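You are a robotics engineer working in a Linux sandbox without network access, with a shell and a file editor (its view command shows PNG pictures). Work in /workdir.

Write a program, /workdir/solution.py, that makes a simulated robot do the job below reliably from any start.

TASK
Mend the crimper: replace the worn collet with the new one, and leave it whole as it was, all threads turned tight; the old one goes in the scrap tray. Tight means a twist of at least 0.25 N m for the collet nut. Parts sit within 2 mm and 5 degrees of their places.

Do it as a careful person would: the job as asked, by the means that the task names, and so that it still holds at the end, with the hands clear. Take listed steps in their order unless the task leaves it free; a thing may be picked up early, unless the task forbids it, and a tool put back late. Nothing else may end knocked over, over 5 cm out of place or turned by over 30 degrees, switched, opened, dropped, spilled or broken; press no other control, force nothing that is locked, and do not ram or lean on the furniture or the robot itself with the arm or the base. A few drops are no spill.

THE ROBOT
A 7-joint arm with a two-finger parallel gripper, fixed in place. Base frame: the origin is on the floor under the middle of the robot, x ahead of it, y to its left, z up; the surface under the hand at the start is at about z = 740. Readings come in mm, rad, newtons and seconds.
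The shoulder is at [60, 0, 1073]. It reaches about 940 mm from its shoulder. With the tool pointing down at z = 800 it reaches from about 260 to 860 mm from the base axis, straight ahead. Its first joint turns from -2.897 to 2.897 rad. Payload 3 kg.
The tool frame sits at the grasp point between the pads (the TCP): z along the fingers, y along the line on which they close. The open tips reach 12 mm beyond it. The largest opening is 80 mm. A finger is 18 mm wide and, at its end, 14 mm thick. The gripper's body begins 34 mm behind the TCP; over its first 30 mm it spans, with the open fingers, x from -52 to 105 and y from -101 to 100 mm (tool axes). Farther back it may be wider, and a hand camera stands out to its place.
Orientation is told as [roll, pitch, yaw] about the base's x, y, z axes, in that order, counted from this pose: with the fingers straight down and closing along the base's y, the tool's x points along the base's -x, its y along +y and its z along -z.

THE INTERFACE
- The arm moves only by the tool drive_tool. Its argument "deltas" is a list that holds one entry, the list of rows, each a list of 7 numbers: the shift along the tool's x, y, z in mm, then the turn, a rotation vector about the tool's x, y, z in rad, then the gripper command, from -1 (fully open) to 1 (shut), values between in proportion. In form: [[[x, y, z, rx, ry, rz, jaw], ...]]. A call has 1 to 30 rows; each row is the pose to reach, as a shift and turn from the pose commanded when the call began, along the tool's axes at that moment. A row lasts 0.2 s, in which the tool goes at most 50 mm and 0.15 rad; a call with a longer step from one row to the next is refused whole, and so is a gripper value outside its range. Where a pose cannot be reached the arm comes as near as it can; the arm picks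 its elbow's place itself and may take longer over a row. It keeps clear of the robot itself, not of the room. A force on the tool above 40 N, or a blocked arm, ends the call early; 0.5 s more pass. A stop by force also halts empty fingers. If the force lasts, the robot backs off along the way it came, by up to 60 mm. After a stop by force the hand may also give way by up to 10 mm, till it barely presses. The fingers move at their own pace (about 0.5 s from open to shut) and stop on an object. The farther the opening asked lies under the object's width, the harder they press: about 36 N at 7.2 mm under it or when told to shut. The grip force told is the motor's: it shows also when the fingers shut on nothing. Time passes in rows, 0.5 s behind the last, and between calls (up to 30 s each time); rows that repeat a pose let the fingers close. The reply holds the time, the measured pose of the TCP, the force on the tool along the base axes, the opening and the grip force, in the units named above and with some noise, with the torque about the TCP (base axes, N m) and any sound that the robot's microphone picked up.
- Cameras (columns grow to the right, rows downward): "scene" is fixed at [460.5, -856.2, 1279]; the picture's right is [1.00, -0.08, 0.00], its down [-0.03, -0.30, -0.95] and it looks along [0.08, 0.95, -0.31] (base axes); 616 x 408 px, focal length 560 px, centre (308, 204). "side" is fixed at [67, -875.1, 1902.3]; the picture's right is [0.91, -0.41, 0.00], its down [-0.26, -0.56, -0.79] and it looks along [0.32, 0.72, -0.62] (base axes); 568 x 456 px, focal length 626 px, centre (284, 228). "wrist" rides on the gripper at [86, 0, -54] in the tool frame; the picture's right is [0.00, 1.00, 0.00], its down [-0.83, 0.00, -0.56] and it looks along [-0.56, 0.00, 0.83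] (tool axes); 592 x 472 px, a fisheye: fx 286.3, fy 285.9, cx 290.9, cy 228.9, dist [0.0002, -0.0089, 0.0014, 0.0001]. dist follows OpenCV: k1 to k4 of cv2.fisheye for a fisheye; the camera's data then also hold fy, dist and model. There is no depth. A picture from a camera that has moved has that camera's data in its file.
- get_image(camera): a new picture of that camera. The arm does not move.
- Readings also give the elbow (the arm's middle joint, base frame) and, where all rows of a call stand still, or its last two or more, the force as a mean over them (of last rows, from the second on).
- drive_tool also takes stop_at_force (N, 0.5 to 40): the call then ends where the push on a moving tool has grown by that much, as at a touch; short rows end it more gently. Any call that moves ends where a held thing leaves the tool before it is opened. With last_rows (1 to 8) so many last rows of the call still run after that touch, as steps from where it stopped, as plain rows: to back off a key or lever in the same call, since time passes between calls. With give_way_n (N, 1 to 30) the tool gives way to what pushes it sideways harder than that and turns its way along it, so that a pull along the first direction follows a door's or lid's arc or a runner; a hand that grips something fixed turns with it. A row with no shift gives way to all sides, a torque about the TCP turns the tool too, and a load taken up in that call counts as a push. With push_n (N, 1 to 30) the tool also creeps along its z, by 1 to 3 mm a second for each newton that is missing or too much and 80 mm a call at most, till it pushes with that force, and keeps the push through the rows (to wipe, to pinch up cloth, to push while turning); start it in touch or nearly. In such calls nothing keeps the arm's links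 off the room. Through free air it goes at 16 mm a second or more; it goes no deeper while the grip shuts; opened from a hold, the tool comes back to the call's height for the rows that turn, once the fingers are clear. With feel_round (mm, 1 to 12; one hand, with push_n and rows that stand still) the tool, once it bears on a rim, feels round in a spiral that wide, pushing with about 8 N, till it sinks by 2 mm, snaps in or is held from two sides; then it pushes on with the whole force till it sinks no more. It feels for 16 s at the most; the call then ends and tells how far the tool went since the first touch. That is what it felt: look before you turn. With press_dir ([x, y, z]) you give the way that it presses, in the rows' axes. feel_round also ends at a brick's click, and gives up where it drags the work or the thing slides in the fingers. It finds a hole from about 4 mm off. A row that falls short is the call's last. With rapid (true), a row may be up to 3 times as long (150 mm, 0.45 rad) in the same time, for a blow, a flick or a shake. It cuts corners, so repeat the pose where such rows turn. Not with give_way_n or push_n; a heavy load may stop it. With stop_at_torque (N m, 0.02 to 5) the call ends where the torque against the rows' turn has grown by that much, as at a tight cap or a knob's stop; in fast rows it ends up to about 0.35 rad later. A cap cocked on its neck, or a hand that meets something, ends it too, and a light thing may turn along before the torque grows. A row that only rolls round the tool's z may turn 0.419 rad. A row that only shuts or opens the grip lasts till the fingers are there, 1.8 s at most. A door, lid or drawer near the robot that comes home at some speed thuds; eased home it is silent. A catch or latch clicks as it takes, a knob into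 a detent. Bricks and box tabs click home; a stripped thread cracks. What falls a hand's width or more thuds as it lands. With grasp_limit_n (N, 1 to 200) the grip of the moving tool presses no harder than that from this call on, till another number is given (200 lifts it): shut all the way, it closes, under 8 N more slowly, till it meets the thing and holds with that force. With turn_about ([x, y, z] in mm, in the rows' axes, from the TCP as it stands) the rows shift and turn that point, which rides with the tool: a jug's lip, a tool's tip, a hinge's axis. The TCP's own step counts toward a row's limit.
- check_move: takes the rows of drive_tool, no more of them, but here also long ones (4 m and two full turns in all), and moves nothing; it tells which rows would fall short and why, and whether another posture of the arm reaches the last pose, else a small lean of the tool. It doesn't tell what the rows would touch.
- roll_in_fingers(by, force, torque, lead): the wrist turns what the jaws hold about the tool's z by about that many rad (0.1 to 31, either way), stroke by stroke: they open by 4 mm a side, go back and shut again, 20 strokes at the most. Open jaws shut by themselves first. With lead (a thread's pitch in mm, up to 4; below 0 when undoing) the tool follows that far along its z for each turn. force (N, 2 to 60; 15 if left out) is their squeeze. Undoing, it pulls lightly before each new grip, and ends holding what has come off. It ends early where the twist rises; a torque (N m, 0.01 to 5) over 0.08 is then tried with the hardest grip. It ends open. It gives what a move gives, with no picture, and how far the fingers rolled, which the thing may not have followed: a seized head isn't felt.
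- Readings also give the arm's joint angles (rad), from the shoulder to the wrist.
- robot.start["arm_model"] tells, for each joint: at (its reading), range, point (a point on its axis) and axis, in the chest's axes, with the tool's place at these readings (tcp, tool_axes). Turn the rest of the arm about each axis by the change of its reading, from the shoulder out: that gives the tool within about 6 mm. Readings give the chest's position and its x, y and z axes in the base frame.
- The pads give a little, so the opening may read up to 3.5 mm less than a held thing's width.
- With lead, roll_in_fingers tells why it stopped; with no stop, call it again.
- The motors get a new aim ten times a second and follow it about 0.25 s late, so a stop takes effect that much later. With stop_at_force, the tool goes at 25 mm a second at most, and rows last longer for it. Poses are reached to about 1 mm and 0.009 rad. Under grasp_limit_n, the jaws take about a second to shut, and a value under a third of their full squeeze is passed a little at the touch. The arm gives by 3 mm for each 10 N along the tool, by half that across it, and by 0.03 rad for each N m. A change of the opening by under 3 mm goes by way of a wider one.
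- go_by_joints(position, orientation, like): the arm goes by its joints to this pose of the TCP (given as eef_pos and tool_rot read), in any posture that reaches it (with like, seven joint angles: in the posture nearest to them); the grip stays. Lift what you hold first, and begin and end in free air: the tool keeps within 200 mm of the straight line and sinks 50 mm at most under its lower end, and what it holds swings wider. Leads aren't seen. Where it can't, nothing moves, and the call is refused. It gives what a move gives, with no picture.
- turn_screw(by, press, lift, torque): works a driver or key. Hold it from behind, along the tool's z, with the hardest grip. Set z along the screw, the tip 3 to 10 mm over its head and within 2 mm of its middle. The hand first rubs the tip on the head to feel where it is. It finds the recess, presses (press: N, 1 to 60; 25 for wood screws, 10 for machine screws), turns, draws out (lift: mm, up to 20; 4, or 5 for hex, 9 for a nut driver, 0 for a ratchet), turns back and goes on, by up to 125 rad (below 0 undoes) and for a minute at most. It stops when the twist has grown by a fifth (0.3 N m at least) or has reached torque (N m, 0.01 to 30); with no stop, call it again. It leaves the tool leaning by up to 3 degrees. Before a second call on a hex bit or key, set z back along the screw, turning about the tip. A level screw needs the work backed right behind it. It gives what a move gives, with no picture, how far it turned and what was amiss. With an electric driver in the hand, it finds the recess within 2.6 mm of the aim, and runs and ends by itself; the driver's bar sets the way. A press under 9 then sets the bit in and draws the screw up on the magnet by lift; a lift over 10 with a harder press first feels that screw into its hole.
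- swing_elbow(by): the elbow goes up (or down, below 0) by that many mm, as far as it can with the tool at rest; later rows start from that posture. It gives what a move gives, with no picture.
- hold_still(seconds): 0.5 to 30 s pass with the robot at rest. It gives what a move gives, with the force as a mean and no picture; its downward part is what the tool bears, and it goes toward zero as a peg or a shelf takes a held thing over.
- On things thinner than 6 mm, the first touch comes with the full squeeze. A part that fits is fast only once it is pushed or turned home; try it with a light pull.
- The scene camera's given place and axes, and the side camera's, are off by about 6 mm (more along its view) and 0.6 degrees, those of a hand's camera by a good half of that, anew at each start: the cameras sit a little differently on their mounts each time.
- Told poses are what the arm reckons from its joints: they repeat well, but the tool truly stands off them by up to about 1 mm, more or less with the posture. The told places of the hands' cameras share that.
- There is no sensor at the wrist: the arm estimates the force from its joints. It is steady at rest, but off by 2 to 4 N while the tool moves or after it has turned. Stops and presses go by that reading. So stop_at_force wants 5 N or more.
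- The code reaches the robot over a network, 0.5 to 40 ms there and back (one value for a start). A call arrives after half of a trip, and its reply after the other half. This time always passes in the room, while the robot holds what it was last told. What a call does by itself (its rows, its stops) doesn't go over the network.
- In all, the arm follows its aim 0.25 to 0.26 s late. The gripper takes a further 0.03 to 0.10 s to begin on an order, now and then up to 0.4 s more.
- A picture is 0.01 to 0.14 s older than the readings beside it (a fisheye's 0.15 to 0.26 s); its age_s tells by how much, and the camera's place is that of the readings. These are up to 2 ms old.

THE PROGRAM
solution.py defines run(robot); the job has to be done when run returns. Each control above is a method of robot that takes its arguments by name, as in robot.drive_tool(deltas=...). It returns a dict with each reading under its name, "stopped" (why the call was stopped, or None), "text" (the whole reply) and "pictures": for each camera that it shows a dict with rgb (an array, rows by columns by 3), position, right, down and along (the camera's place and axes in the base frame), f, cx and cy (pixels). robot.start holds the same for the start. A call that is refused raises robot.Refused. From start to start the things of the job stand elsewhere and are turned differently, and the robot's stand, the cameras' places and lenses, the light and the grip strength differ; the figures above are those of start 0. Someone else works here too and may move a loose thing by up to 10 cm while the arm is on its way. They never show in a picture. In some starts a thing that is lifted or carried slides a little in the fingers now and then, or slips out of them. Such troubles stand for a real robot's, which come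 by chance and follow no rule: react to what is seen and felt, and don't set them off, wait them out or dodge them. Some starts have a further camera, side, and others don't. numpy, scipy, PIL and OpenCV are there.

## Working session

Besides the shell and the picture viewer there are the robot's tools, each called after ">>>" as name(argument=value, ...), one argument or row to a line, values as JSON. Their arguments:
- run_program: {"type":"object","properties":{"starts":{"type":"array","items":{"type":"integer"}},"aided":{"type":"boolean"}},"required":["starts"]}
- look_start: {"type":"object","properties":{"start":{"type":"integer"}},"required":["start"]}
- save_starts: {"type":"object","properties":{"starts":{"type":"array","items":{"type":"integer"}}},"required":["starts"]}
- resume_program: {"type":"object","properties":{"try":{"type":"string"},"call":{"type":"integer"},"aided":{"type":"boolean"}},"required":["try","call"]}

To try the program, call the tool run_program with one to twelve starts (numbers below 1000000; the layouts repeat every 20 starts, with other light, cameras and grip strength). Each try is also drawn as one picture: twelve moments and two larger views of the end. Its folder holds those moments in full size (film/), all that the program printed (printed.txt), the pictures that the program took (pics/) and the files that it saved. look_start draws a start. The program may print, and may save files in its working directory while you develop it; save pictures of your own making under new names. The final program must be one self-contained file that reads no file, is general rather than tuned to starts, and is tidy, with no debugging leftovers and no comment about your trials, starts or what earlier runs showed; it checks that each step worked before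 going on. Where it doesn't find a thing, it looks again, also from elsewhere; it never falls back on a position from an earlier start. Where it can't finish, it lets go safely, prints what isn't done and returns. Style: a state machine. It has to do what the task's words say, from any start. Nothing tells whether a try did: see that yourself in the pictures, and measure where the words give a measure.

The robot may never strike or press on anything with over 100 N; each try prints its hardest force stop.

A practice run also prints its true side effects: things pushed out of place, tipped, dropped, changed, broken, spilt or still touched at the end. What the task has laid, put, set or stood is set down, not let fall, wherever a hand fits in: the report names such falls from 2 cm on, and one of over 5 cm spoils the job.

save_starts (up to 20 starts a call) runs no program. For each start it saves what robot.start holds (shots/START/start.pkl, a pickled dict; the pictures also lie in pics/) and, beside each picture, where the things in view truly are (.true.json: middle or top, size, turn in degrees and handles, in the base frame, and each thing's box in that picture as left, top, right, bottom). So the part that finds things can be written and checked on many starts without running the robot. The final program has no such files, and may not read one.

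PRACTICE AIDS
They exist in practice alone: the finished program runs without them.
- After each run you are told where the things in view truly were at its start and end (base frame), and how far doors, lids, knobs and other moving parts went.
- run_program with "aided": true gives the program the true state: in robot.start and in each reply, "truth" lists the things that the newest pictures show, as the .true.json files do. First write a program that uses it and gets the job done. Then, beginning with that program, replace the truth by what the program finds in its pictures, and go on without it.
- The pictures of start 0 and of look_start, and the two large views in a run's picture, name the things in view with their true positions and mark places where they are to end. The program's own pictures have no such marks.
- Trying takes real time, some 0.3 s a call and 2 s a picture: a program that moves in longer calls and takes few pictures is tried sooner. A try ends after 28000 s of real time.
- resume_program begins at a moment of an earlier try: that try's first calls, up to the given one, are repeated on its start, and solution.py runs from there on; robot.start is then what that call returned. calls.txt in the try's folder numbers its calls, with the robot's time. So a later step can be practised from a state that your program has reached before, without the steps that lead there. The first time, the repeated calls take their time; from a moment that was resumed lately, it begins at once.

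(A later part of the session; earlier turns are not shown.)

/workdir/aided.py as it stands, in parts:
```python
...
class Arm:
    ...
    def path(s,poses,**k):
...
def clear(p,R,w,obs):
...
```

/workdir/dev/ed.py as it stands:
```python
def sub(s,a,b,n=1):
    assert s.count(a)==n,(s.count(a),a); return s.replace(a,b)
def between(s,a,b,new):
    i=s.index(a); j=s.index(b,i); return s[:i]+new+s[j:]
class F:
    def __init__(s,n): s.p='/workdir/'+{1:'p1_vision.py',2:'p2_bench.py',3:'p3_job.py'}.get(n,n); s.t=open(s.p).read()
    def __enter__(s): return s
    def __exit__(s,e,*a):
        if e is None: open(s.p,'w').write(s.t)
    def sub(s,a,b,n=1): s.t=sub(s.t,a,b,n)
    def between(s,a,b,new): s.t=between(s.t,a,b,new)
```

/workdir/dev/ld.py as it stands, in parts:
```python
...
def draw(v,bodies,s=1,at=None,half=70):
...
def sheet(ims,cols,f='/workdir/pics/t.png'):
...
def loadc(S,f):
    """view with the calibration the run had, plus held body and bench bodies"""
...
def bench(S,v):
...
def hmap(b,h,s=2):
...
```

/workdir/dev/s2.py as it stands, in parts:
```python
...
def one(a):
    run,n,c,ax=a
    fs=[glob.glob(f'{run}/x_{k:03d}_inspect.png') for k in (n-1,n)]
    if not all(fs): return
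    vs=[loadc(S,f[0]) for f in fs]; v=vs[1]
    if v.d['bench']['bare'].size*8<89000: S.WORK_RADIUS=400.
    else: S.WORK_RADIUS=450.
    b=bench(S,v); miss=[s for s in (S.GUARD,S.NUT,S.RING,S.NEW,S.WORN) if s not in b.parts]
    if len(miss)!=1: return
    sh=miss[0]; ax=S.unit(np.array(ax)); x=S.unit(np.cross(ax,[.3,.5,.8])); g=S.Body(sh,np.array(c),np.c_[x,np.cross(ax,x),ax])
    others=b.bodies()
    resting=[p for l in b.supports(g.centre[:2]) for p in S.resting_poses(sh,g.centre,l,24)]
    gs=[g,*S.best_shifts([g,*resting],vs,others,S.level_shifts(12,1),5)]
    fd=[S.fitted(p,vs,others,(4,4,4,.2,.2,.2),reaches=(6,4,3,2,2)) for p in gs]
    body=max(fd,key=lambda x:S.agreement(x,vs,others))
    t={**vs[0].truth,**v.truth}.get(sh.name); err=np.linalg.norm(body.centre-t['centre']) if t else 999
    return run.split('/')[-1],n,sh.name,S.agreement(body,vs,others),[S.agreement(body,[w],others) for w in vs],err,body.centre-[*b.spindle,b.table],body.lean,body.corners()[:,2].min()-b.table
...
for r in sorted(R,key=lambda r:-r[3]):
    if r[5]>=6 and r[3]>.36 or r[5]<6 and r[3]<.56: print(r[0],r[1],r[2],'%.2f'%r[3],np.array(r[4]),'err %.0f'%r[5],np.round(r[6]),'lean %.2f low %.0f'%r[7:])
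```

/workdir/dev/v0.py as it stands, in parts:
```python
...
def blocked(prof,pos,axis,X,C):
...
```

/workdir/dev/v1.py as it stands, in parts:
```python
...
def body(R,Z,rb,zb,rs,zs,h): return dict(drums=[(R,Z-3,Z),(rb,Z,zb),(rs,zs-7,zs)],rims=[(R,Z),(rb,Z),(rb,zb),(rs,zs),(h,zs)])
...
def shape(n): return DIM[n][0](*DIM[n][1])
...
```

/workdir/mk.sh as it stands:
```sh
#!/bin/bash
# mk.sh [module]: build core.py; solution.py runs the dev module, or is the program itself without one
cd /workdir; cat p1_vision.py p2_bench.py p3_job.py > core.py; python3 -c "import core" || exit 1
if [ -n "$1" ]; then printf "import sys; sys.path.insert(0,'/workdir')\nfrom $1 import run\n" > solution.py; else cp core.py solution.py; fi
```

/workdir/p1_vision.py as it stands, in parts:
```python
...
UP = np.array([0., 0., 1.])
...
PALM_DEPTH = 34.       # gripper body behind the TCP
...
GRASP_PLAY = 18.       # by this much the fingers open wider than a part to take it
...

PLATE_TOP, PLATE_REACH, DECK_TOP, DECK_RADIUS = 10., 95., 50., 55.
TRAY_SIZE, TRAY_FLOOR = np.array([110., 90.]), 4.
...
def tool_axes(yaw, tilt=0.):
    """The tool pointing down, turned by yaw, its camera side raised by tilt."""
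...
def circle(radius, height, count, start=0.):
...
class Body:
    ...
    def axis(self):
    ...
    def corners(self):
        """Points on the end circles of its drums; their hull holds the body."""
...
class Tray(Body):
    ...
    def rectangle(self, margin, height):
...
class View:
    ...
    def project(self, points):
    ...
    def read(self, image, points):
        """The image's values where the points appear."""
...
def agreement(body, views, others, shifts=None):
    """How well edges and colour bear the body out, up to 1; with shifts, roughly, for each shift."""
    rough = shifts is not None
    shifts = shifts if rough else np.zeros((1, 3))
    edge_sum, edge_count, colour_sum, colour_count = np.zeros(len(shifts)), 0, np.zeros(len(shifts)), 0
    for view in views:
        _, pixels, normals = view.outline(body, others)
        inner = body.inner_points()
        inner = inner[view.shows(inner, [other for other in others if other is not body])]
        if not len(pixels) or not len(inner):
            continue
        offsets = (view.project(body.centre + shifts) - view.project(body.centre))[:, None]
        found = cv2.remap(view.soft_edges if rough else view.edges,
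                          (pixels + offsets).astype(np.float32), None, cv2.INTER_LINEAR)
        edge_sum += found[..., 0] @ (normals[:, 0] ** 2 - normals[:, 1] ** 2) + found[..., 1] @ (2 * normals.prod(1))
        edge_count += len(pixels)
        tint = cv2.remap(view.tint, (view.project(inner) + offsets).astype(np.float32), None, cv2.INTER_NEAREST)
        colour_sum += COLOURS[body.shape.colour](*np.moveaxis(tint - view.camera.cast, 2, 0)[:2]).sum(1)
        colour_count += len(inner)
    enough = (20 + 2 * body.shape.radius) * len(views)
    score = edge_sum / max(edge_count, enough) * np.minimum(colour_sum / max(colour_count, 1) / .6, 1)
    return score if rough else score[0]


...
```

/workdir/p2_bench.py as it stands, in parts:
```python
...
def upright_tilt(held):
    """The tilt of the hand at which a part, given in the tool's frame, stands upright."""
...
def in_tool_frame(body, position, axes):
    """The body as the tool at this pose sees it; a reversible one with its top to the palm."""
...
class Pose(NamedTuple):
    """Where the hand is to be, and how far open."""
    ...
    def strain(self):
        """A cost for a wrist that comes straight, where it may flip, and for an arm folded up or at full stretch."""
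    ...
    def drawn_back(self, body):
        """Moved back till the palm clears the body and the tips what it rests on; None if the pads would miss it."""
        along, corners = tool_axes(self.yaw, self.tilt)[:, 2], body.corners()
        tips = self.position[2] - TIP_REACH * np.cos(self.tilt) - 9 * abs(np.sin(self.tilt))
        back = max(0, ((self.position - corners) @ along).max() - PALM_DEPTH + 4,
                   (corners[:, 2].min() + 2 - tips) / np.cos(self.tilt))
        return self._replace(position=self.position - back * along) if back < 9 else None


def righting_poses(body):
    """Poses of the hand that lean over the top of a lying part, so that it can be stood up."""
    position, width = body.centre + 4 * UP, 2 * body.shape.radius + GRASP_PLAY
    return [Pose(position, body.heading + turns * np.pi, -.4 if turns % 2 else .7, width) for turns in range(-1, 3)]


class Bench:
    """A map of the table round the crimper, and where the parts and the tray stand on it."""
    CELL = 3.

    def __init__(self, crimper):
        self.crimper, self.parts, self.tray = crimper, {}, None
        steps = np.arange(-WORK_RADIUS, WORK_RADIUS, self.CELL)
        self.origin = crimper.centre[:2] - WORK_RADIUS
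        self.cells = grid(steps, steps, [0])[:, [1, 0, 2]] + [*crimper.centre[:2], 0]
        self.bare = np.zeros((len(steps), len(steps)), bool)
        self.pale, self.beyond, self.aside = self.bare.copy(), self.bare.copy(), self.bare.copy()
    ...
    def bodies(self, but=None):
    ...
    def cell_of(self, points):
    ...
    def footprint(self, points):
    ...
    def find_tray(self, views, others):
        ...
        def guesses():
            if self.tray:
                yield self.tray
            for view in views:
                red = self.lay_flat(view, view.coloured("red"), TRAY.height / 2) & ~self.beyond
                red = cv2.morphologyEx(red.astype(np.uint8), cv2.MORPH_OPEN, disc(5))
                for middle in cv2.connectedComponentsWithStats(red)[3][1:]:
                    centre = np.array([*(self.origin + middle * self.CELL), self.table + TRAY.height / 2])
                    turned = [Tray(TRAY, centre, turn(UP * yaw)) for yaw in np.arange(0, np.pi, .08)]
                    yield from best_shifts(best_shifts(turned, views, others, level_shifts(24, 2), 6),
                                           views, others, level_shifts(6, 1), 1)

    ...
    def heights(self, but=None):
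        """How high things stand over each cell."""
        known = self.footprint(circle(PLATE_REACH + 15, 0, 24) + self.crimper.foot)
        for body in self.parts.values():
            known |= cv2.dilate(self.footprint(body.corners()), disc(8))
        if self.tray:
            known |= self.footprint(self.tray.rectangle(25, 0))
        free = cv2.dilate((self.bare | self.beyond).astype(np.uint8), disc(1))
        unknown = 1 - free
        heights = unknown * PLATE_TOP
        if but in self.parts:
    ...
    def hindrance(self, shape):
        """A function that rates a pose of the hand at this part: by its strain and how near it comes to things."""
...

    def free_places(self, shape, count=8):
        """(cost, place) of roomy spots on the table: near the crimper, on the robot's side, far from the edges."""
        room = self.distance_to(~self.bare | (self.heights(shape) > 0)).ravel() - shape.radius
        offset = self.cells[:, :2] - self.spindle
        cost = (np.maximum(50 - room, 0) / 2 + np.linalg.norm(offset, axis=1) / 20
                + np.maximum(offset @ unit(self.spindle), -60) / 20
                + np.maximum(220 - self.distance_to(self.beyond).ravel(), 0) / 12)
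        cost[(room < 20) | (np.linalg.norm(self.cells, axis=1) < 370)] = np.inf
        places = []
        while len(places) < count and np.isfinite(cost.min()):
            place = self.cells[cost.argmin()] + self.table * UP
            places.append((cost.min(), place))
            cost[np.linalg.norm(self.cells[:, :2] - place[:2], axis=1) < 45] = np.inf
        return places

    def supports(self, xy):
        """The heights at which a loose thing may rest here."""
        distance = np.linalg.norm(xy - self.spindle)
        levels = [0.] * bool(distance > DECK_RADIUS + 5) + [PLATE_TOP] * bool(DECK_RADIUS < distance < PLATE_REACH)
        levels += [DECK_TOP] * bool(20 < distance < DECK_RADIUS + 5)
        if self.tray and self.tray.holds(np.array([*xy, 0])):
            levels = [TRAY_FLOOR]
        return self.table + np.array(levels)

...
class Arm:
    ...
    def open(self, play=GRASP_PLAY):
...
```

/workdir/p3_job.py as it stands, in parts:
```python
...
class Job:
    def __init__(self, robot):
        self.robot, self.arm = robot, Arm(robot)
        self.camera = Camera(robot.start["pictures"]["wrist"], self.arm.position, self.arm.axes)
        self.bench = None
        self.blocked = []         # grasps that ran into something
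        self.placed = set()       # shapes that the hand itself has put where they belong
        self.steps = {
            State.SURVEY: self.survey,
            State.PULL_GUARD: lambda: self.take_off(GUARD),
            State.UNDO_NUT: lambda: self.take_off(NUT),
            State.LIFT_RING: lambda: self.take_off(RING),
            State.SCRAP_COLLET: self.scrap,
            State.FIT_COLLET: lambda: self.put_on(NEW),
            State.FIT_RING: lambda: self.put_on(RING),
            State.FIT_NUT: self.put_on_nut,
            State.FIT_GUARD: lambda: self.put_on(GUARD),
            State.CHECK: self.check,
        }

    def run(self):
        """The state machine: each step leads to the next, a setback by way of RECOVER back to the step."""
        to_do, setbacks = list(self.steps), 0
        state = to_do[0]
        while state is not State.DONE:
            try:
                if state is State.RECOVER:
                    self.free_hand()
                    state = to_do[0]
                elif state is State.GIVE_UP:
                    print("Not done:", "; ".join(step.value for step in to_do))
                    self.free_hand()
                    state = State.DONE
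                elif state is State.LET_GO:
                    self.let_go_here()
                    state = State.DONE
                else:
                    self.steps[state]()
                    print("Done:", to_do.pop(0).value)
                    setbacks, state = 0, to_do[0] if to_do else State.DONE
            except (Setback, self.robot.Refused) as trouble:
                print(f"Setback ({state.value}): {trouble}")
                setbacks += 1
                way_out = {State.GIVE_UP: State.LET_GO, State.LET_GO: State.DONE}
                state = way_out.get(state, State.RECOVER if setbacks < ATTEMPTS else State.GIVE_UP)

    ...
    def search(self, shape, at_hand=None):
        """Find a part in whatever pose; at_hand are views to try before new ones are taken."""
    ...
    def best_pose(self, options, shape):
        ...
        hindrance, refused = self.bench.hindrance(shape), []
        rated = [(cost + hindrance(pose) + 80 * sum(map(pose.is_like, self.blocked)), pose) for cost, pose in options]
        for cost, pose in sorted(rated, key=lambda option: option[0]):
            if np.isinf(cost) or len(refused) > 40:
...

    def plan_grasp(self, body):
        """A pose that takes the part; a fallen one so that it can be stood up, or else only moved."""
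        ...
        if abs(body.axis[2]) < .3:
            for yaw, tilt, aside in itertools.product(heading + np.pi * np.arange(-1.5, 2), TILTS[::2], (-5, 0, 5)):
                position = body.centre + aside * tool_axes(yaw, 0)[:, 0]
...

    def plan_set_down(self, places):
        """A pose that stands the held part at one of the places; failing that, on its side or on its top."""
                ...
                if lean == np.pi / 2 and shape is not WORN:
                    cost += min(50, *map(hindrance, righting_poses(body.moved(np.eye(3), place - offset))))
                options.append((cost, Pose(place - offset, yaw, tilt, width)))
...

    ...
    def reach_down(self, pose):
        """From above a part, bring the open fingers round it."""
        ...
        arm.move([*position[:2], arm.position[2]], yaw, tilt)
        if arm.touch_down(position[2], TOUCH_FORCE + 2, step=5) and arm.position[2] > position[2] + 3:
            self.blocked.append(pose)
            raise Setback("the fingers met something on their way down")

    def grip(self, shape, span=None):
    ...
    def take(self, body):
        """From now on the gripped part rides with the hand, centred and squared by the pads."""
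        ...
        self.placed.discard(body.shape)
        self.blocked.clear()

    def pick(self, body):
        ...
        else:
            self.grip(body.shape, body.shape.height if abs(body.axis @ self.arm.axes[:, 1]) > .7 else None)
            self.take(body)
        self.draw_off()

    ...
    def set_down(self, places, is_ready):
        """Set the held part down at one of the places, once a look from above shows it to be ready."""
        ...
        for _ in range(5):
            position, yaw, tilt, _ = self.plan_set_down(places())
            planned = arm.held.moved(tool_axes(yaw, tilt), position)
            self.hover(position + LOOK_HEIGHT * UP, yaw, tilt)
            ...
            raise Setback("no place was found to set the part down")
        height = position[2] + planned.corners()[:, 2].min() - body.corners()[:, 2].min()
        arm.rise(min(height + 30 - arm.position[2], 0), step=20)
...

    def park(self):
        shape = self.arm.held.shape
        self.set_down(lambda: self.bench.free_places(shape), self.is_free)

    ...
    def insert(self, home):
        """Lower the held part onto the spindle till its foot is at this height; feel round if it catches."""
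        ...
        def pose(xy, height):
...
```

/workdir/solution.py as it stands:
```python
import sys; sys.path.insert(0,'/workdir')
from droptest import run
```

```bash
cd /workdir && awk '/DROP new/{f=1} f' runs/040_start14/log.txt | grep -v "candidates\|^Done\|hold" | cut -c1-130 | head -60; echo; awk '/DROP worn/{f=1} f' runs/040_start8/log.txt | grep -v "candidates\|^Done\|hold" | cut -c1-130 | head -20
```

```text
DROP new collet [510.3 319.7 867.9]
Setback (fit the new collet): the new collet slipped out of the fingers
  #29 inspect [675.69 392.91 748.79] [0.06 1.   0.07] True
  #29 search new collet [675.88 392.53 748.9 ] [-0.04  1.    0.04] err [-0.12  0.53 -1.1 ] true tilt 90
  #29 locate new collet [675.88 392.53 748.9 ] lean 1.53 0.45 err [-0.12  0.53 -1.1 ] true tilt 90
  #30 locate new collet [675.8  392.47 748.9 ] lean 1.53 0.44 err [-0.2   0.47 -1.1 ] true tilt 90
    take [ 4.64  0.   10.04] [ 0. -1. -0.] o 37.4 yaw 3.19 tilt 0.50
    touch True foot [626.9  254.19 748.78] lean 1.57 yaw 0.40 tilt 0.00 t 314.8
  #32 locate new collet [631.23 235.26 749.8 ] lean 1.57 0.55 err [ 0.23  0.26 -0.2 ] true tilt 90
    take [0.36 0.   5.99] [-0. -1.  0.] o 37.5 yaw 0.43 tilt 0.20
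    touch True foot [451.47 111.76 749.84] lean 1.57 yaw 0.80 tilt 0.00 t 340.0
  #34 locate new collet [462.53  95.84 749.8 ] lean 1.57 0.60 err [-0.47 -0.16 -0.2 ] true tilt 90
    take [0.16 0.   3.9 ] [-0. -1. -0.] o 37.6 yaw 0.76 tilt 0.00
    touch True foot [452.05 111.95 750.66] lean 1.57 yaw 0.80 tilt 0.00 t 362.2
  #36 locate new collet [470.06 103.78 749.8 ] lean 1.57 0.54 err [ 0.06  0.78 -0.2 ] true tilt 90
    take [0.44 0.   5.83] [ 0. -1. -0.] o 37.5 yaw 0.82 tilt -0.20
    touch True foot [452.05 112.82 749.99] lean 1.57 yaw 0.80 tilt 0.00 t 385.0
Setback (fit the new collet): the new collet doesn't stand
  #38 locate new collet [467.2  101.02 749.8 ] lean 1.57 0.56 err [ 0.2   0.02 -0.2 ] true tilt 90
  #39 locate new collet [467.33 100.92 749.8 ] lean 1.57 0.59 err [ 0.33 -0.08 -0.2 ] true tilt 90
    take [-0.03  0.    5.51] [ 0. -1. -0.] o 37.5 yaw 0.77 tilt -0.20
    touch True foot [452.35 111.9  750.57] lean 1.57 yaw 0.80 tilt 0.00 t 411.5
  #41 locate new collet [468.13 101.36 749.8 ] lean 1.57 0.58 err [ 0.13  0.36 -0.2 ] true tilt 90
    take [0.24 0.   5.45] [ 0. -1. -0.] o 37.5 yaw 0.82 tilt -0.20
    touch True foot [452.5  112.06 749.95] lean 1.57 yaw 0.80 tilt 0.00 t 434.3
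  #43 locate new collet [459.22  91.68 749.8 ] lean 1.57 0.58 err [ 0.22  0.68 -0.2 ] true tilt 90
    take [0.33 0.   3.9 ] [-0. -1. -0.] o 37.5 yaw 0.81 tilt 0.00
    !  stopped in row 3: the held thing left the tool; the commanded pose is now the measured one [459.2, 91.7, 817.7] o 0.0 t 451
Setback (fit the new collet): the new collet slipped out of the fingers
  #48 inspect [458.3   92.35 748.73] [ 0.72 -0.69  0.05] True
  #48 search new collet [458.08  92.8  749.48] [ 0.72 -0.69 -0.01] err [ 0.08 -0.2  -0.52] true tilt 90
  #48 locate new collet [458.08  92.8  749.48] lean 1.58 0.56 err [ 0.08 -0.2  -0.52] true tilt 90
  #49 locate new collet [458.22  92.73 749.48] lean 1.58 0.56 err [ 0.22 -0.27 -0.52] true tilt 90
    take [-0.24  0.    3.62] [-0. -1.  0.] o 37.5 yaw 0.81 tilt 0.00
    touch True foot [458.13 108.48 749.85] lean 1.57 yaw 0.80 tilt 0.00 t 501.0
  #51 locate new collet [470.77  94.49 749.8 ] lean 1.57 0.57 err [-0.23 -0.51 -0.2 ] true tilt 90
    take [0.29 0.   4.49] [ 0. -1.  0.] o 37.5 yaw 0.77 tilt -0.10
    !  stopped in row 3: the held thing left the tool; the commanded pose is now the measured one [470.4, 93.9, 818.2] o 1.0 t 517
Setback (fit the new collet): the new collet slipped out of the fingers
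  #56 inspect [437.35 128.71 748.85] [ 0.67 -0.74  0.  ] True
  #56 search new collet [437.68 129.31 749.47] [ 0.66 -0.75 -0.  ] err [ 0.68  0.31 -0.53] true tilt 90
  #56 locate new collet [437.68 129.31 749.47] lean 1.57 0.55 err [ 0.68  0.31 -0.53] true tilt 90
  #57 locate new collet [437.77 129.32 749.47] lean 1.57 0.57 err [ 0.77  0.32 -0.53] true tilt 90
    take [-4.7   0.    7.68] [ 0. -1.  0.] o 37.4 yaw 0.72 tilt -0.30
    touch True foot [457.3  108.29 750.24] lean 1.57 yaw 0.80 tilt 0.00 t 569.0
  #59 locate new collet [468.92  93.24 749.8 ] lean 1.57 0.59 err [-0.08  0.24 -0.2 ] true tilt 90
    take [0.45 0.   4.88] [ 0. -1.  0.] o 37.6 yaw 0.78 tilt -0.10
    touch True foot [458.44 108.26 750.67] lean 1.57 yaw 0.80 tilt 0.00 t 590.5
  #61 locate new collet [474.41  97.68 749.8 ] lean 1.57 0.56 err [ 0.41  0.68 -0.2 ] true tilt 90
    take [0.15 0.   5.37] [-0. -1.  0.] o 37.5 yaw 0.80 tilt -0.20
    touch True foot [458.29 109.33 749.78] lean 1.57 yaw 0.80 tilt 0.00 t 613.0
  #63 locate new collet [471.89  95.79 749.8 ] lean 1.57 0.57 err [-0.11 -0.21 -0.2 ] true tilt 90
    take [0.37 0.   5.64] [ 0. -1.  0.] o 37.5 yaw 0.81 tilt -0.20
    touch True foot [458.07 109.41 750.02] lean 1.57 yaw 0.80 tilt 0.00 t 636.1
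Setback (fit the new collet): the new collet doesn't stand
  #65 locate new collet [473.22  97.57 749.8 ] lean 1.57 0.52 err [-0.78 -0.43 -0.2 ] true tilt 90
  #66 locate new collet [473.41  97.83 749.8 ] lean 1.57 0.52 err [-0.59 -0.17 -0.2 ] true tilt 90
    take [0.44 0.   5.52] [-0. -1.  0.] o 37.5 yaw 0.78 tilt -0.20
    touch True foot [458.17 108.91 749.95] lean 1.57 yaw 0.80 tilt 0.00 t 662.0
  #68 locate new collet [473.3   97.38 749.8 ] lean 1.57 0.58 err [ 0.3   0.38 -0.2 ] true tilt 90

DROP worn collet [580.7 326.7 869. ]
Setback (put the worn collet in the scrap tray): the worn collet slipped out of the fingers
  #31 inspect [561.47 245.39 750.23] [-0.99 -0.   -0.1 ] True
  #31 search worn collet [562.22 242.34 749.72] [-0.99 -0.16  0.  ] err [-0.78  0.34 -0.28] true tilt 90
  #31 locate worn collet [562.22 242.34 749.72] lean 1.57 0.53 err [-0.78  0.34 -0.28] true tilt 90
    TOUCH empty [563.53 242.56 768.4 ] 755.2794702887498
Setback (put the worn collet in the scrap tray): the fingers met something on their way down
  #32 locate worn collet [562.47 242.2  749.72] lean 1.57 0.54 err [-0.53  0.2  -0.28] true tilt 90
    TOUCH empty [561.26 248.99 761.7 ] 755.8540997319334
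Setback (put the worn collet in the scrap tray): the fingers met something on their way down
  #33 locate worn collet [562.32 242.31 749.72] lean 1.57 0.69 err [-0.68  0.31 -0.28] true tilt 90
    TOUCH empty [563.63 242.51 768.5 ] 755.2796669031185
Setback (put the worn collet in the scrap tray): the fingers met something on their way down
  #34 locate worn collet [562.39 242.68 749.72] lean 1.57 0.49 err [-0.61  0.68 -0.28] true tilt 90
    TOUCH empty [561.56 247.61 763.9 ] 753.7308206767893
Setback (put the worn collet in the scrap tray): the fingers met something on their way down
  #35 locate worn collet [562.32 242.56 749.72] lean 1.57 0.61 err [-0.68  0.56 -0.28] true tilt 90
    TOUCH empty [565.73 243.09 767.5 ] 756.4509624235227
Setback (put the worn collet in the scrap tray): the fingers met something on their way down
Not done: put the worn collet in the scrap tray; fit the new collet; fit the thrust ring; screw the collet nut on and tighten it; 
```

```bash
cd /workdir && awk '/DROP coll/{f=1} f' runs/040_start3/log.txt | grep -v "candidates\|^Done\|hold\|False" | cut -c1-150 | head -24; python3 tile.py pics/t.png 3 0.7 $(ls runs/040_start3/x_*.png | sed -n '15,17p') $(ls runs/040_start8/x_*.png | tail -1) $(ls runs/040_start14/x_*.png | tail -2)
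```

```text
DROP collet nut [561.2 256.5 886.7]
Setback (take off the collet nut): the collet nut slipped out of the fingers
Setback (take off the collet nut): the collet nut wasn't found
  #83 NOT CONFIRMED collet nut [811.12 138.62 761.27] lean 1.58 err [311.12 256.62 739.27] true tilt 90
  #112 inspect [855.56 -19.32 763.56] [ 0.13  0.98 -0.14] True
  #112 search collet nut [852.15 -31.04 761.46] [-0.99 -0.02 -0.13] err [352.15  86.96 739.46] true tilt 90
  #112 locate collet nut [852.15 -31.04 761.46] lean 1.70 0.48 err [352.15  86.96 739.46] true tilt 90
  #113 NOT CONFIRMED collet nut [852.15 -31.04 761.46] lean 1.70 err [352.15  86.96 739.46] true tilt 90
Setback (take off the collet nut): the collet nut wasn't found
  #184 inspect [871.6  -24.59 762.75] [ 0.27  0.96 -0.1 ] True
  #184 search collet nut [876.62 -30.98 763.3 ] [-0.97  0.04 -0.23] err [376.62  87.02 741.3 ] true tilt 90
  #184 locate collet nut [876.62 -30.98 763.3 ] lean 1.81 0.56 err [376.62  87.02 741.3 ] true tilt 90
  #185 locate collet nut [875.03 -30.64 763.3 ] lean 1.81 0.53 err [375.03  87.36 741.3 ] true tilt 90
    TOUCH empty [879.41 -30.69 803.7 ] 764.3434372656603
Setback (take off the collet nut): the fingers met something on their way down
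  #186 locate collet nut [878.54 -30.81 763.3 ] lean 1.81 0.45 err [378.54  87.19 741.3 ] true tilt 90
  #187 locate collet nut [878.02 -30.92 763.3 ] lean 1.81 0.48 err [378.02  87.08 741.3 ] true tilt 90
    TOUCH empty [873.64 -30.81 790.4 ] 762.2528619305522
Setback (take off the collet nut): the fingers met something on their way down
    SHORT [868.7, -31.4, 1027.4] [-0.028, -0.192, 1.054] [-2.854, -1.344, 1.578, 0.606, 1.618, 1.688, -1.354] n: row 9 (row 9: joint 1 at its end (1 i
Setback (take off the collet nut): a pose was out of reach
Not done: take off the collet nut; take off the thrust ring; put the worn collet in the scrap tray; fit the new collet; fit the thrust ring; screw the
    SHORT [866.4, -30.7, 1036.3] [-0.028, -0.192, 1.054] [-2.845, -1.33, 1.574, 0.618, 1.613, 1.698, -1.356] n: row 1 (row 1: joint 1 at its end (1 is
```

View /workdir/pics/t.png

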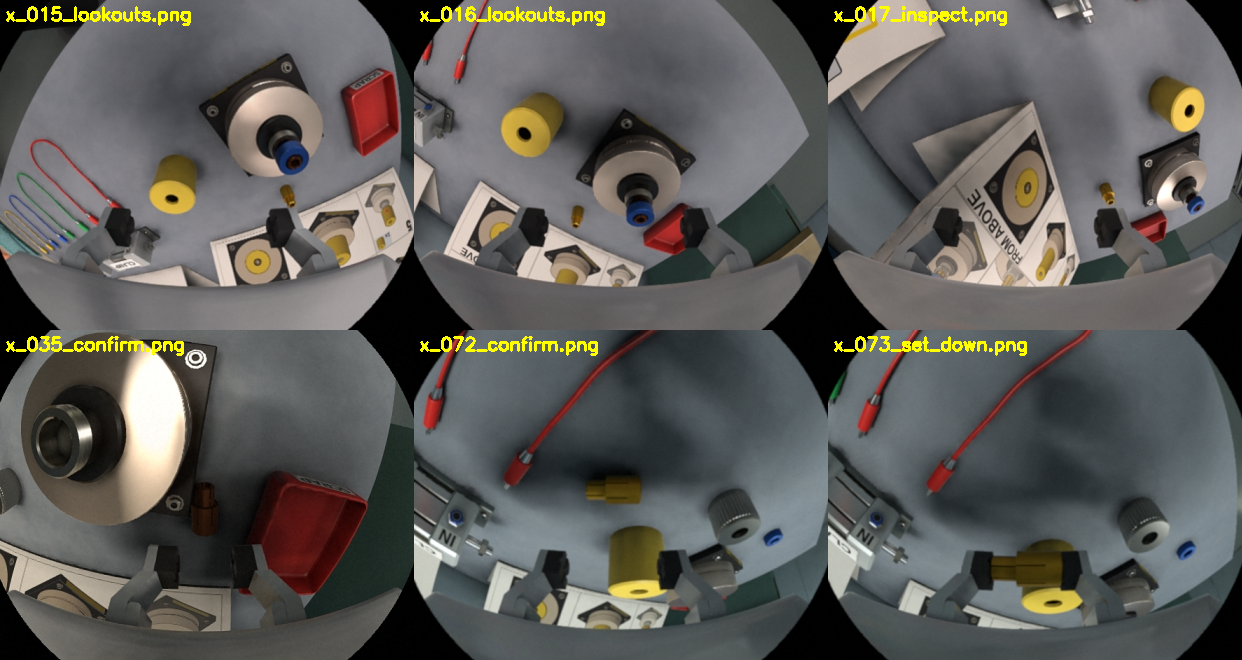

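```bash
cd /workdir && python3 - <<'E'
import sys; sys.path.insert(0,'/workdir/dev')
from ld import *; import core as S
v=loadc(S,'runs/040_start14/x_036_confirm.png'); b=bench(S,v); body=b.parts[S.NEW]; print(body.centre,body.axis,body.heading)
h=b.hindrance(S.NEW)
for p in S.righting_poses(body): print(p.yaw,p.tilt,h(p),p.strain())
for yaw in body.heading+np.pi*np.arange(-1,3):
    out=[]
    for tilt in S.TILTS:
        axes=S.tool_axes(yaw,tilt); pos=body.centre+body.axis*np.copysign(.2,-body.axis@axes[:,2])
        up=S.upright_tilt(S.in_tool_frame(body,pos,axes)); lean=abs(up-np.clip(up,*S.SET_DOWN_TILTS))
        if lean<.5:
            p=S.Pose(pos,yaw,tilt,37.8).drawn_back(body); out.append('%.2f:%.2f:%s'%(tilt,lean,p and '%.0f/%.0f'%(h(p),p.strain())))
    print('%.2f'%yaw,out)
cv2.imwrite('pics/u.png',hmap(b,b.heights(S.NEW)))
E
```

```text
[465.65  98.69 749.8 ] [ 0.72 -0.7   0.  ] -0.7728587302641912
-3.9144513838539843 -0.4 inf 4.909076038695392
-0.7728587302641912 0.7 238.26407243072785 47.37957179541636
2.368733923325602 -0.4 483.69113859686956 4.909076038695376
5.510326576915395 0.7 inf 47.379571795416275
-3.91 ['-0.60:0.12:inf/35', '-0.55:0.17:inf/28', '-0.50:0.22:inf/21', '-0.45:0.27:inf/13', '-0.40:0.32:inf/5', '-0.35:0.37:inf/0', '-0.30:0.42:inf/0', '-0.25:0.47:inf/0']
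-0.77 ['0.65:0.47:136/42', '0.70:0.42:None', '0.75:0.37:None', '0.80:0.32:None', '0.85:0.27:None', '0.90:0.22:None']
2.37 ['-0.60:0.12:1024/35', '-0.55:0.17:929/28', '-0.50:0.22:834/21', '-0.45:0.27:739/13', '-0.40:0.32:550/5', '-0.35:0.37:369/0', '-0.30:0.42:214/0', '-0.25:0.47:186/0']
5.51 ['0.65:0.47:inf/42', '0.70:0.42:None', '0.75:0.37:None', '0.80:0.32:None', '0.85:0.27:None', '0.90:0.22:None']
```

```bash
cd /workdir && python3 - <<'E'
import sys; sys.path.insert(0,'/workdir/dev')
from ld import *; import core as S
ims=[]
for n in (31,32,33,34,35):
    v=loadc(S,f'runs/040_start8/x_0{n}_confirm.png'); b=bench(S,v); body=b.parts[S.WORN]
    print(v.position,'yaw %.2f tilt %.2f'%(np.arctan2(-v.axes[0,1],v.axes[1,1]),np.arcsin(v.axes[2,0])),v.opening,body.centre,body.axis)
    if n in(32,34): ims.append(draw(v,[body],3,body.centre,90))
H=b.heights(S.WORN); c=b.cell_of(body.centre)
print(H[c[1]-9:c[1]+9,c[0]-12:c[0]+13].astype(int))
sheet(ims,2)
E
grep -n "" runs/040_start8/calls.txt | sed -n '205,235p' | cut -d: -f2 | tr '\n' ';'
```

```text
[560.3 249.2 814.6] yaw 1.72 tilt 0.30 51.9 [562.29 242.55 749.72] [-0.99 -0.15  0.  ]
[561.2 249.1 812.8] yaw 1.74 tilt 0.31 51.9 [562.22 242.34 749.72] [-0.99 -0.16  0.  ]
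[564.5 242.  812.8] yaw -2.97 tilt -0.21 27.7 [562.47 242.2  749.72] [-0.98 -0.18  0.  ]
[561.9 247.3 812.2] yaw 1.73 tilt 0.01 51.9 [562.32 242.31 749.72] [-0.99 -0.16  0.  ]
[564.3 243.3 812.3] yaw 0.17 tilt 0.20 27.7 [562.39 242.68 749.72] [-0.99 -0.17  0.  ]
[[49 49 49 49 49 49  0  0  0  0  0  0  0  0  0 10  0  0  0  0  0  0  0  0  0]
 [49 49 49 49  0  0  0  0  0  0  0  0  0  0  0  0  0  0  0  0  0  0  0  0  0]
 [49 49 49  0  0  0  0  0  0  0  0  0  0  0  0  0  0  0  0  0  0  0  0  0  0]
 [49  0  0  0  0  0  0  0  0  0  0  0  0  0  0  0  0  0  0  0  0  0  0  0  0]
 [ 0  0  0  0  0  0  0  0  0  0  0  0  0  0  0  0  0  0  0  0  0  0  0  0  0]
 [ 0  0  0  0  0  0  0  0  0  0  0  0  0  0  0  0  0  0  0  0  0  0  0  0  0]
 [ 0  0  0  0  0  0  0  0  0  0  0  0  0  0  0  0  0  0  0  0  0  0  0  0  0]
 [ 0  0  0  0  0  0  0  0  0  0  0  0  0  0  0  0  0  0  0  0  0  0  0  0  0]
 [ 0  0  0  0  0  0  0  0  0  0  0  0  0  0  0  0  0  0  0  0  0  0  0  0  0]
 [ 0  0  0  0  0  0  0  0  0  0  0  0  0  0  0  0  0  0  0  0  0  0  0  0  0]
 [ 0  0  0  0  0  0  0  0  0  0  0  0  0  0  0  0  0  0  0  0  0  0  0  0  0]
 [ 0  0  0  0  0  0  0  0  0  0  0  0  0  0  0  0  0  0  0  0  0  0  0  0  0]
 [ 0  0  0  0  0  0  0  0  0  0  0  0  0  0  0  0  0  0  0  0  0  0  0  0  0]
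 [ 0  0  0  0  0  0  0  0  0  0  0  0  0  0  0  0  0  0  0  0  0  0  0  0  0]
 [ 0  0  0  0  0  0  0  0  0  0  0  0  0  0  0  0  0  0  0  0  0  0  0  0  0]
 [ 0  0  0  0  0  0  0  0  0  0  0  0  0  0  0  0  0  0  0  0  0  0  0  0  0]
 [ 0  0  0  0  0  0  0  0  0  0  0  0  0  0  0  0  0  0  0  0  0  0  0  0  0]
 [ 0  0  0  0  0  0  0  0  0  0  0  0  0  0  0  0  0  0  0  0  0  0  0  0  0]]
205 292.3 s hold_still;206 292.3 s get_image;207 295.3 s drive_tool;208 296.6 s hold_still;209 296.6 s get_image;210 300.4 s drive_tool;211 301.7 s hold_still;212 301.7 s get_image;213 302.9 s drive_tool;214 308.6 s drive_tool;215 309.5 s drive_tool;216 310.8 s hold_still;217 310.9 s get_image;218 312.3 s check_move;219 313.3 s drive_tool;220 316.4 s drive_tool;221 317.7 s hold_still;222 317.7 s get_image;223 318.3 s check_move;224 321.7 s drive_tool;225 322.6 s drive_tool;226 325.4 s drive_tool;227 326.9 s drive_tool;228 327.1 s check_move;229 330.4 s drive_tool;230 331.8 s hold_still;231 331.8 s get_image;232 332.3 s check_move;233 333.3 s drive_tool;234 334.2 s drive_tool;235 337.3 s drive_tool;
```

View /workdir/pics/t.png

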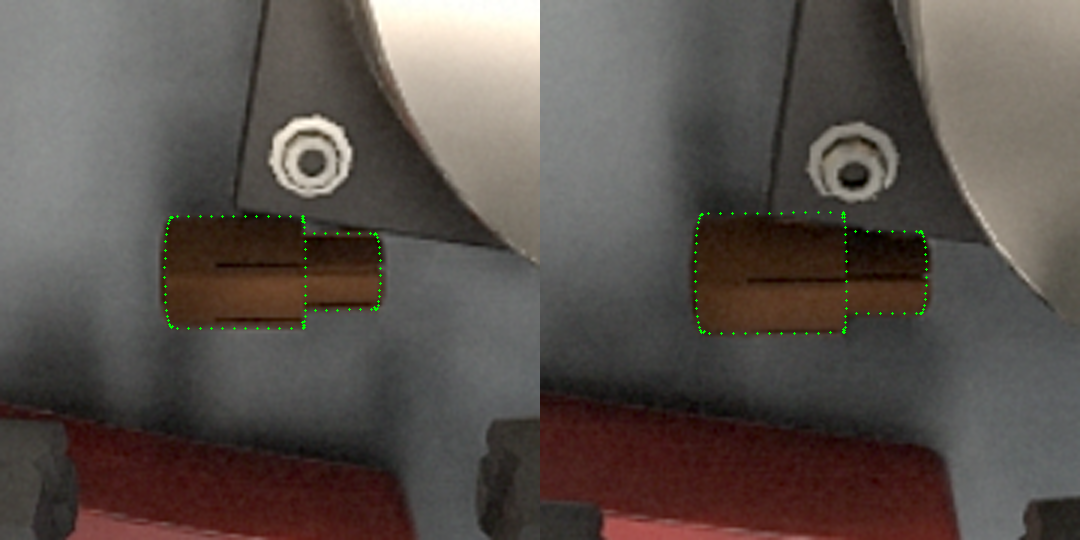

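```bash
cd /workdir && python3 - <<'E'
import sys; sys.path.insert(0,'/workdir/dev')
from ld import *; import core as S
ims=[]
for f in ('runs/040_start8/x_032_confirm.png','runs/040_start8/x_035_confirm.png','runs/040_start8/x_008_survey.png'):
    v=loadc(S,f); b=b if not v.d['bench'] else bench(S,v); foot=b.crimper.foot
    if not v.d['bench']: v.camera.place,v.camera.axes,_=cam
    cam=v.d['cam']
    im=cv2.resize((255*(v.rgb[:,:,::-1]/255.)**.55).astype(np.uint8),None,fx=3,fy=3,interpolation=cv2.INTER_CUBIC)
    sq=S.circle(60*2**.5,10,4,np.pi/4)+foot
    pts=np.vstack([np.linspace(sq[i],sq[(i+1)%4],40) for i in range(4)]+[S.circle(5,16,16)+[sx*50,sy*50,0]+foot for sx in(-1,1) for sy in(-1,1)])
    for u,w in v.project(pts): cv2.circle(im,(int((u+.5)*3),int((w+.5)*3)),1,(0,255,0),-1)
    u=np.clip((v.project(foot+[45,45,10])*3).astype(int),200,[1776-200,1416-200]); ims.append(im[u[1]-200:u[1]+200,u[0]-200:u[0]+200])
sheet(ims,3)
for s in glob.glob('runs/040_*'):
    v=loadc(S,sorted(glob.glob(s+'/x_*.png'))[11]); b=bench(S,v)
    a=np.arange(0,np.pi/2,.02); r=[(b.footprint(S.circle(95,0,4,x)+b.crimper.foot)&b.bare).sum() for x in a]; 
    r2=[(b.footprint(S.circle(105,0,4,x)+b.crimper.foot)&b.bare).sum() for x in a]
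    print(s,'%.2f %.2f'%(a[np.argmin(r)]-np.pi/4,a[np.argmin(r2)]-np.pi/4),min(r),max(r),(b.footprint(S.circle(82,0,4,np.pi/4)+b.crimper.foot)&b.bare).sum())
E
```

```text
runs/040_start8 -0.05 -0.17 91 420 0
runs/040_start7 -0.05 -0.17 89 421 0
runs/040_start17 -0.05 -0.17 69 420 0
runs/040_start5 -0.05 -0.17 92 421 0
runs/040_start14 -0.05 -0.17 89 429 0
runs/040_start2 -0.05 -0.17 104 435 0
runs/040_start3 -0.05 -0.17 93 430 0
runs/040_start1 -0.05 -0.17 97 424 0
```

View /workdir/pics/t.png

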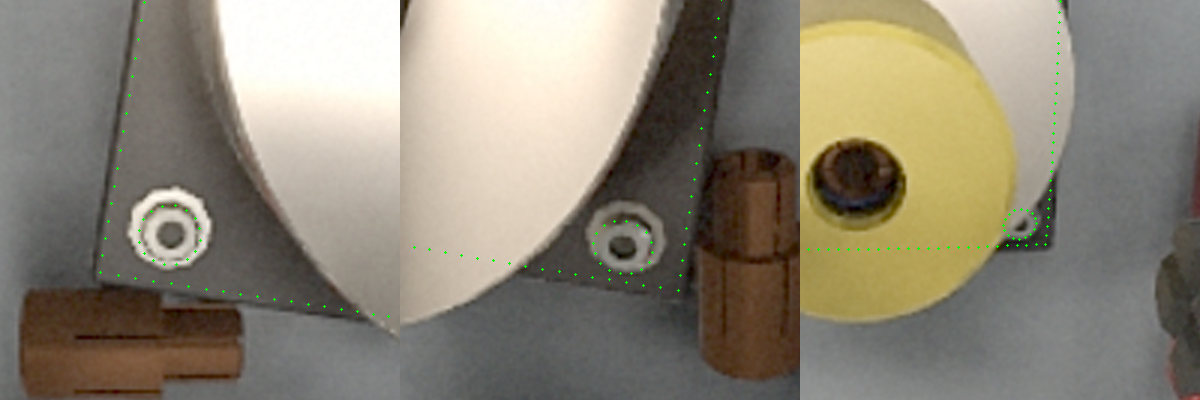

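```bash
cd /workdir && cat > dev/drops.py <<'E'
import re,glob,sys,numpy as np
rows=[]
for f in sorted(glob.glob(sys.argv[1])):
    L=open(f).read(); m=re.search(r'calibrated \[(.*?)\]',L)
    if not m: continue
    c=np.array(m[1].split(),float)
    for d in re.finditer(r'DROP (.*?) \[(.*?)\]',L):
        p=np.array(d[2].split(),float); s=re.search(r'search %s \[(.*?)\] \[.*?\] err \[(.*?)\] true tilt (\d+)'%d[1],L[d.end():])
        if s: q=np.array(s[1].split(),float)-np.array(s[2].split(),float); t=int(s[3])
        else: q=np.full(3,np.nan); t=-1
        rows.append((d[1],np.linalg.norm((p-c)[:2]),(p-c)[:2],p[2]-740,(q-c)[:2],np.linalg.norm((q-p)[:2]),t,q[2]))
for n in ('finger guard','collet nut','thrust ring','new collet','worn collet'):
    print(n,'; '.join('d%.0f h%.0f r%.0f t%d%s'%(r[1],r[3],r[5],r[6],' FLOOR' if not r[7]>700 else '') for r in sorted(rows,key=lambda r:r[1]) if r[0]==n))
E
python3 dev/drops.py 'runs/0[234]*/log.txt'
```

```text
finger guard d1 h169 r182 t90; d86 h168 r112 t180; d115 h169 r42 t90; d116 h156 r47 t180; d117 h168 r9 t180; d144 h169 r2246 t90 FLOOR; d144 h156 r10 t0; d147 h169 r37 t0; d151 h168 r27 t90
collet nut d12 h133 r13 t0; d30 h146 r83 t0; d33 h146 r106 t90; d62 h146 r123 t90; d74 h133 r35 t90; d81 h147 r379 t90 FLOOR; d81 h146 r119 t180; d85 h146 r79 t90 FLOOR; d128 h144 r57 t180; d137 h145 r23 t0; d142 h146 r5 t0; d157 h133 r30 t0; d157 h145 r32 t0; d170 h146 r32 t0
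thrust ring d1 h140 r150 t0; d1 h139 r137 t0; d30 h127 r83 t0; d68 h138 r69 t0; d137 h140 r55 t0; d177 h137 r25 t180; d195 h127 r41 t0
new collet d0 h129 r189 t90; d1 h128 r181 t90; d1 h130 r248 t90; d1 h125 r89 t0; d1 h131 r38 t0; d2 h129 r190 t90; d9 h128 r196 t0; d33 h129 r120 t90; d145 h80 rnan t-1 FLOOR; d198 h98 r29 t90
worn collet d89 h116 r58 t90; d166 h116 rnan t-1 FLOOR; d166 h130 r164 t90; d171 h128 r60 t90; d171 h128 r21 t0; d171 h126 r28 t0; d171 h128 r68 t90; d171 h125 r13 t0; d172 h129 r87 t90
```

```bash
cd /workdir && python3 - <<'E'
import sys; sys.path.insert(0,'/workdir/dev')
from ld import *; import core as S
ims=[]
for n in (182,183,185):
    v=loadc(S,glob.glob(f'runs/040_start3/x_{n}_*.png')[0]); b=bench(S,v)
    body=loadc(S,glob.glob('runs/040_start3/x_185_*.png')[0]).bodies[-1]; print(body.shape.name,body.centre,S.agreement(body,[v],[]))
    ims.append(cv2.resize(draw(v,[body],2,body.centre,110),(400,400)))
h=hmap(b,b.heights(S.NUT),1); ims.append(cv2.resize(h,(400,400),interpolation=0))
print(b.at(b.bare,S.circle(40,0,36)+body.centre).mean())
sheet(ims,4)
E
```

```text
collet nut [876.62 -30.98 763.3 ] 0.23870225883657897
collet nut [876.62 -30.98 763.3 ] 0.52475704110081
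collet nut [876.62 -30.98 763.3 ] 0.48708906004990954
0.5833333333333334
```

View /workdir/pics/t.png

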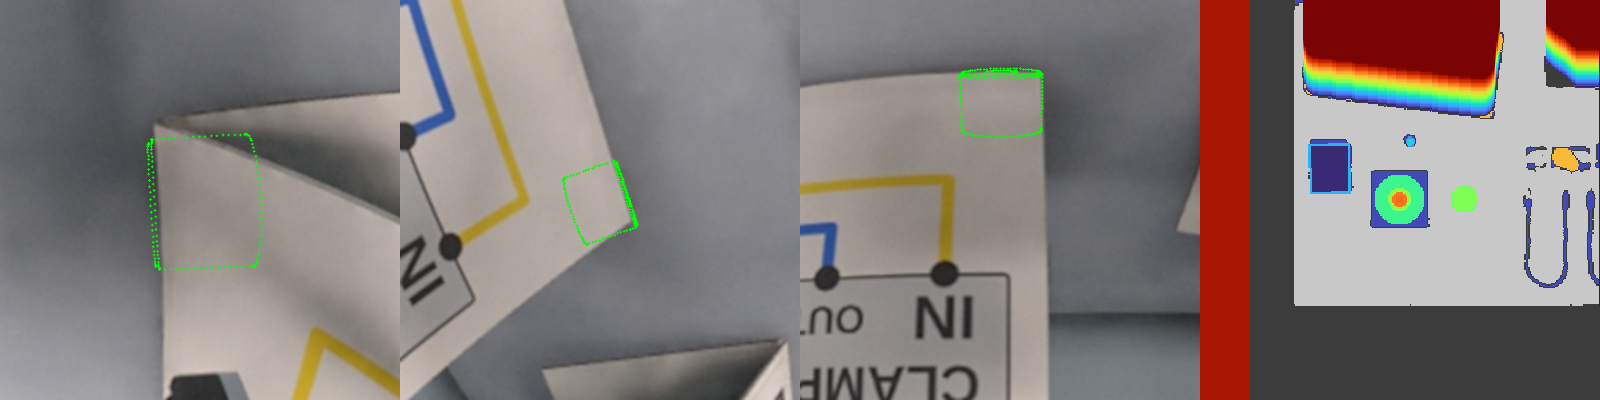

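```bash
cd /workdir && cat > /tmp/e.py <<'E'
import sys; sys.path.insert(0,'/workdir/dev')
from ed import F
with F(1) as f:
    f.sub('''        edge_sum += found[..., 0] @ (normals[:, 0] ** 2 - normals[:, 1] ** 2) + found[..., 1] @ (2 * normals.prod(1))
''','''        # Rims that are seen edge on fall together; they count once.
        _, patch, crowd = np.unique(pixels // 6 @ [1, 1000], return_inverse=True, return_counts=True)
        weights = len(pixels) / len(crowd) / crowd[patch]
        doubled = np.c_[normals[:, 0] ** 2 - normals[:, 1] ** 2, 2 * normals.prod(1)]
        edge_sum += (found * doubled).sum(2) @ weights
''')
    f.sub("PLATE_TOP, PLATE_REACH, DECK_TOP, DECK_RADIUS = 10., 95., 50., 55.","PLATE_TOP, PLATE_REACH, DECK_TOP, DECK_RADIUS = 10., 88., 50., 55.\nBOLT_TOP, BOLT_REACH = 16., 71.     # the plate is bolted down at its corners, square to the table")
with F(2) as f:
    f.sub("circle(PLATE_REACH + 15, 0, 24)","circle(PLATE_REACH + 22, 0, 24)")
    f.sub("bool(DECK_RADIUS < distance < PLATE_REACH)","bool(DECK_RADIUS < distance < PLATE_REACH + 7)")
    f.sub('''        if self.tray:
            heights[self.footprint(self.tray.rectangle(0, 0)) > 0]''','''        heights[self.footprint(circle(PLATE_REACH, 0, 4, np.pi / 4) + self.crimper.foot) > 0] = PLATE_TOP
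        for bolt in circle(BOLT_REACH, 0, 4, np.pi / 4) + self.crimper.foot:
            heights[self.footprint(circle(5, 0, 8) + bolt) > 0] = BOLT_TOP
        if self.tray:
            heights[self.footprint(self.tray.rectangle(0, 0)) > 0]''')
    f.between('''        back = max(0, ((self.position''','''def righting_poses''','''        for_palm = ((self.position - corners) @ along).max() - PALM_DEPTH + 4
        back = max(0, for_palm, (corners[:, 2].min() + 2 - tips) / np.cos(self.tilt))
        return self._replace(position=self.position - back * along) if for_palm < 9 else None


''')
    f.between('''    position, width = body.centre + 4 * UP''','''\n\nclass Bench''','''    width = 2 * body.shape.radius + GRASP_PLAY
    poses = [Pose(body.centre, body.heading + turns * np.pi, -.35 if turns % 2 else .75, width) for turns in range(-1, 3)]
    return [pose.drawn_back(body) or pose for pose in poses]
''')
    f.sub("def free_places(self, shape, count=8):","def free_places(self, shape, count):")
    f.sub("place[:2], axis=1) < 45] = np.inf","place[:2], axis=1) < 50] = np.inf")
with F(3) as f:
    f.sub("TILTS[::2], (-5, 0, 5)):","TILTS[::2], (-8, -4, 0, 4, 8)):")
    f.sub("min(50, *map(hindrance","min(200, *map(hindrance")
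    f.sub("self.set_down(lambda: self.bench.free_places(shape), self.is_free)","self.set_down(lambda: self.bench.free_places(shape, 16), self.is_free)")
    f.sub("arm.position[2] > position[2] + 3:\n            self.blocked.append(pose)","arm.position[2] > position[2] + 8:\n            self.tried.append(pose)")
    f.sub("self.blocked = []         # grasps that ran into something","self.tried = []           # poses that didn't bring the present step on")
    f.sub("map(pose.is_like, self.blocked)","map(pose.is_like, self.tried)")
    f.sub("        self.blocked.clear()\n","")
    f.sub('''                    print("Done:", to_do.pop(0).value)
''','''                    print("Done:", to_do.pop(0).value)
                    self.tried.clear()
''')
    f.sub('''            position, yaw, tilt, _ = self.plan_set_down(places())
''','''            position, yaw, tilt, _ = pose = self.plan_set_down(places())
''')
    f.sub('''        height = position[2] + planned.corners()''','''        if body.lean > body.shape.settles:
            self.tried.append(pose)
        height = position[2] + planned.corners()''')
    f.sub('''        else:
            self.grip(body.shape, body.shape.height if abs(body.axis @ self.arm.axes[:, 1]) > .7 else None)
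            self.take(body)''','''        else:
            self.tried.append(pose)
            self.grip(body.shape, body.shape.height if abs(body.axis @ self.arm.axes[:, 1]) > .7 else None)
            self.tried.pop()
            self.take(body)''')
E
python3 /tmp/e.py && ./mk.sh droptest && sed -i 's/if r\[5\]>=6 and r\[3\]>.36/if r[5]>=6 and r[3]>.40/; s/    t={\*\*vs/    if not b.has_room_for(body): return\n    t={**vs/' dev/s2.py && sed -i "s/fs=\[glob.glob(f'{run}\/x_{k:03d}_inspect.png') for k in (n-1,n)\]/n-=bool(glob.glob(f'{run}\/x_{n:03d}_confirm.png')); fs=[glob.glob(f'{run}\/x_{k:03d}_inspect.png') for k in (n-1,n)]/" dev/s2.py && time python3 dev/s2.py 'runs/0[234][0-9]_*' 2>&1 | tail -24
```

```text
true [0.62 0.63 0.64 0.64 0.66 0.67 0.67 0.68 0.69 0.69 0.69 0.69 0.69 0.69 0.69 0.69 0.7  0.7  0.71 0.71 0.71 0.71 0.71 0.72 0.72 0.72 0.73 0.73 0.74 0.74 0.74 0.74 0.75 0.75 0.75 0.75 0.77 0.77 0.78
 0.78 0.78 0.79 0.8  0.81 0.83 0.84 0.86 0.86 0.86 0.86 0.86 0.87 0.87 0.87 0.87 0.87 0.88 0.88 0.89 0.89 0.89 0.9  0.9  0.9  0.9  0.91 0.91 0.91 0.93 0.94 0.94]
true min single [0.57 0.57 0.58 0.61 0.64 0.64 0.64 0.64 0.65 0.66 0.66 0.67 0.67 0.67 0.67]
040_start3 123 collet nut 0.45 [0.51 0.4 ] err 757 [  93. -436.   11.] lean 1.67 low -12
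040_start3 125 collet nut 0.43 [0.43 0.43] err 778 [  96. -313.   21.] lean 1.58 low -1
033_start17 139 finger guard 0.40 [0.52 0.29] err 2593 [ 231. -166.   30.] lean 1.71 low -3
real	2m38.816s
user	4m12.242s
sys	0m2.647s
```

```bash
cd /workdir && cat > /tmp/e.py <<'E'
import sys; sys.path.insert(0,'/workdir/dev')
from ed import F
with F(1) as f: f.sub("SURE_MATCH = .5        #","SURE_MATCH = .53       #")
with F(3) as f:
    f.sub("position[2] + 8:\n            self.tried.append(pose)\n","position[2] + 8:\n")
    f.sub("        pose = self.plan_grasp(body)\n        self.reach_down(pose)\n","        self.tried.append(self.plan_grasp(body))\n        self.reach_down(self.tried[-1])\n")
    f.sub("            self.tried.append(pose)\n            self.grip(","            self.grip(")
    f.sub("            self.tried.pop()\n            self.take(body)\n","            self.take(body)\n        self.tried.pop()\n")
E
python3 /tmp/e.py && ./mk.sh res && echo '{"pkl":"/workdir/runs/040_start8/x_031_confirm.pkl","first":"SCRAP_COLLET","last":"SCRAP_COLLET"}' > res.json; grep get_image runs/040_start14/calls.txt | sed -n '29p;36p'
```

```text
210 289.5 s get_image
276 368.2 s get_image
```

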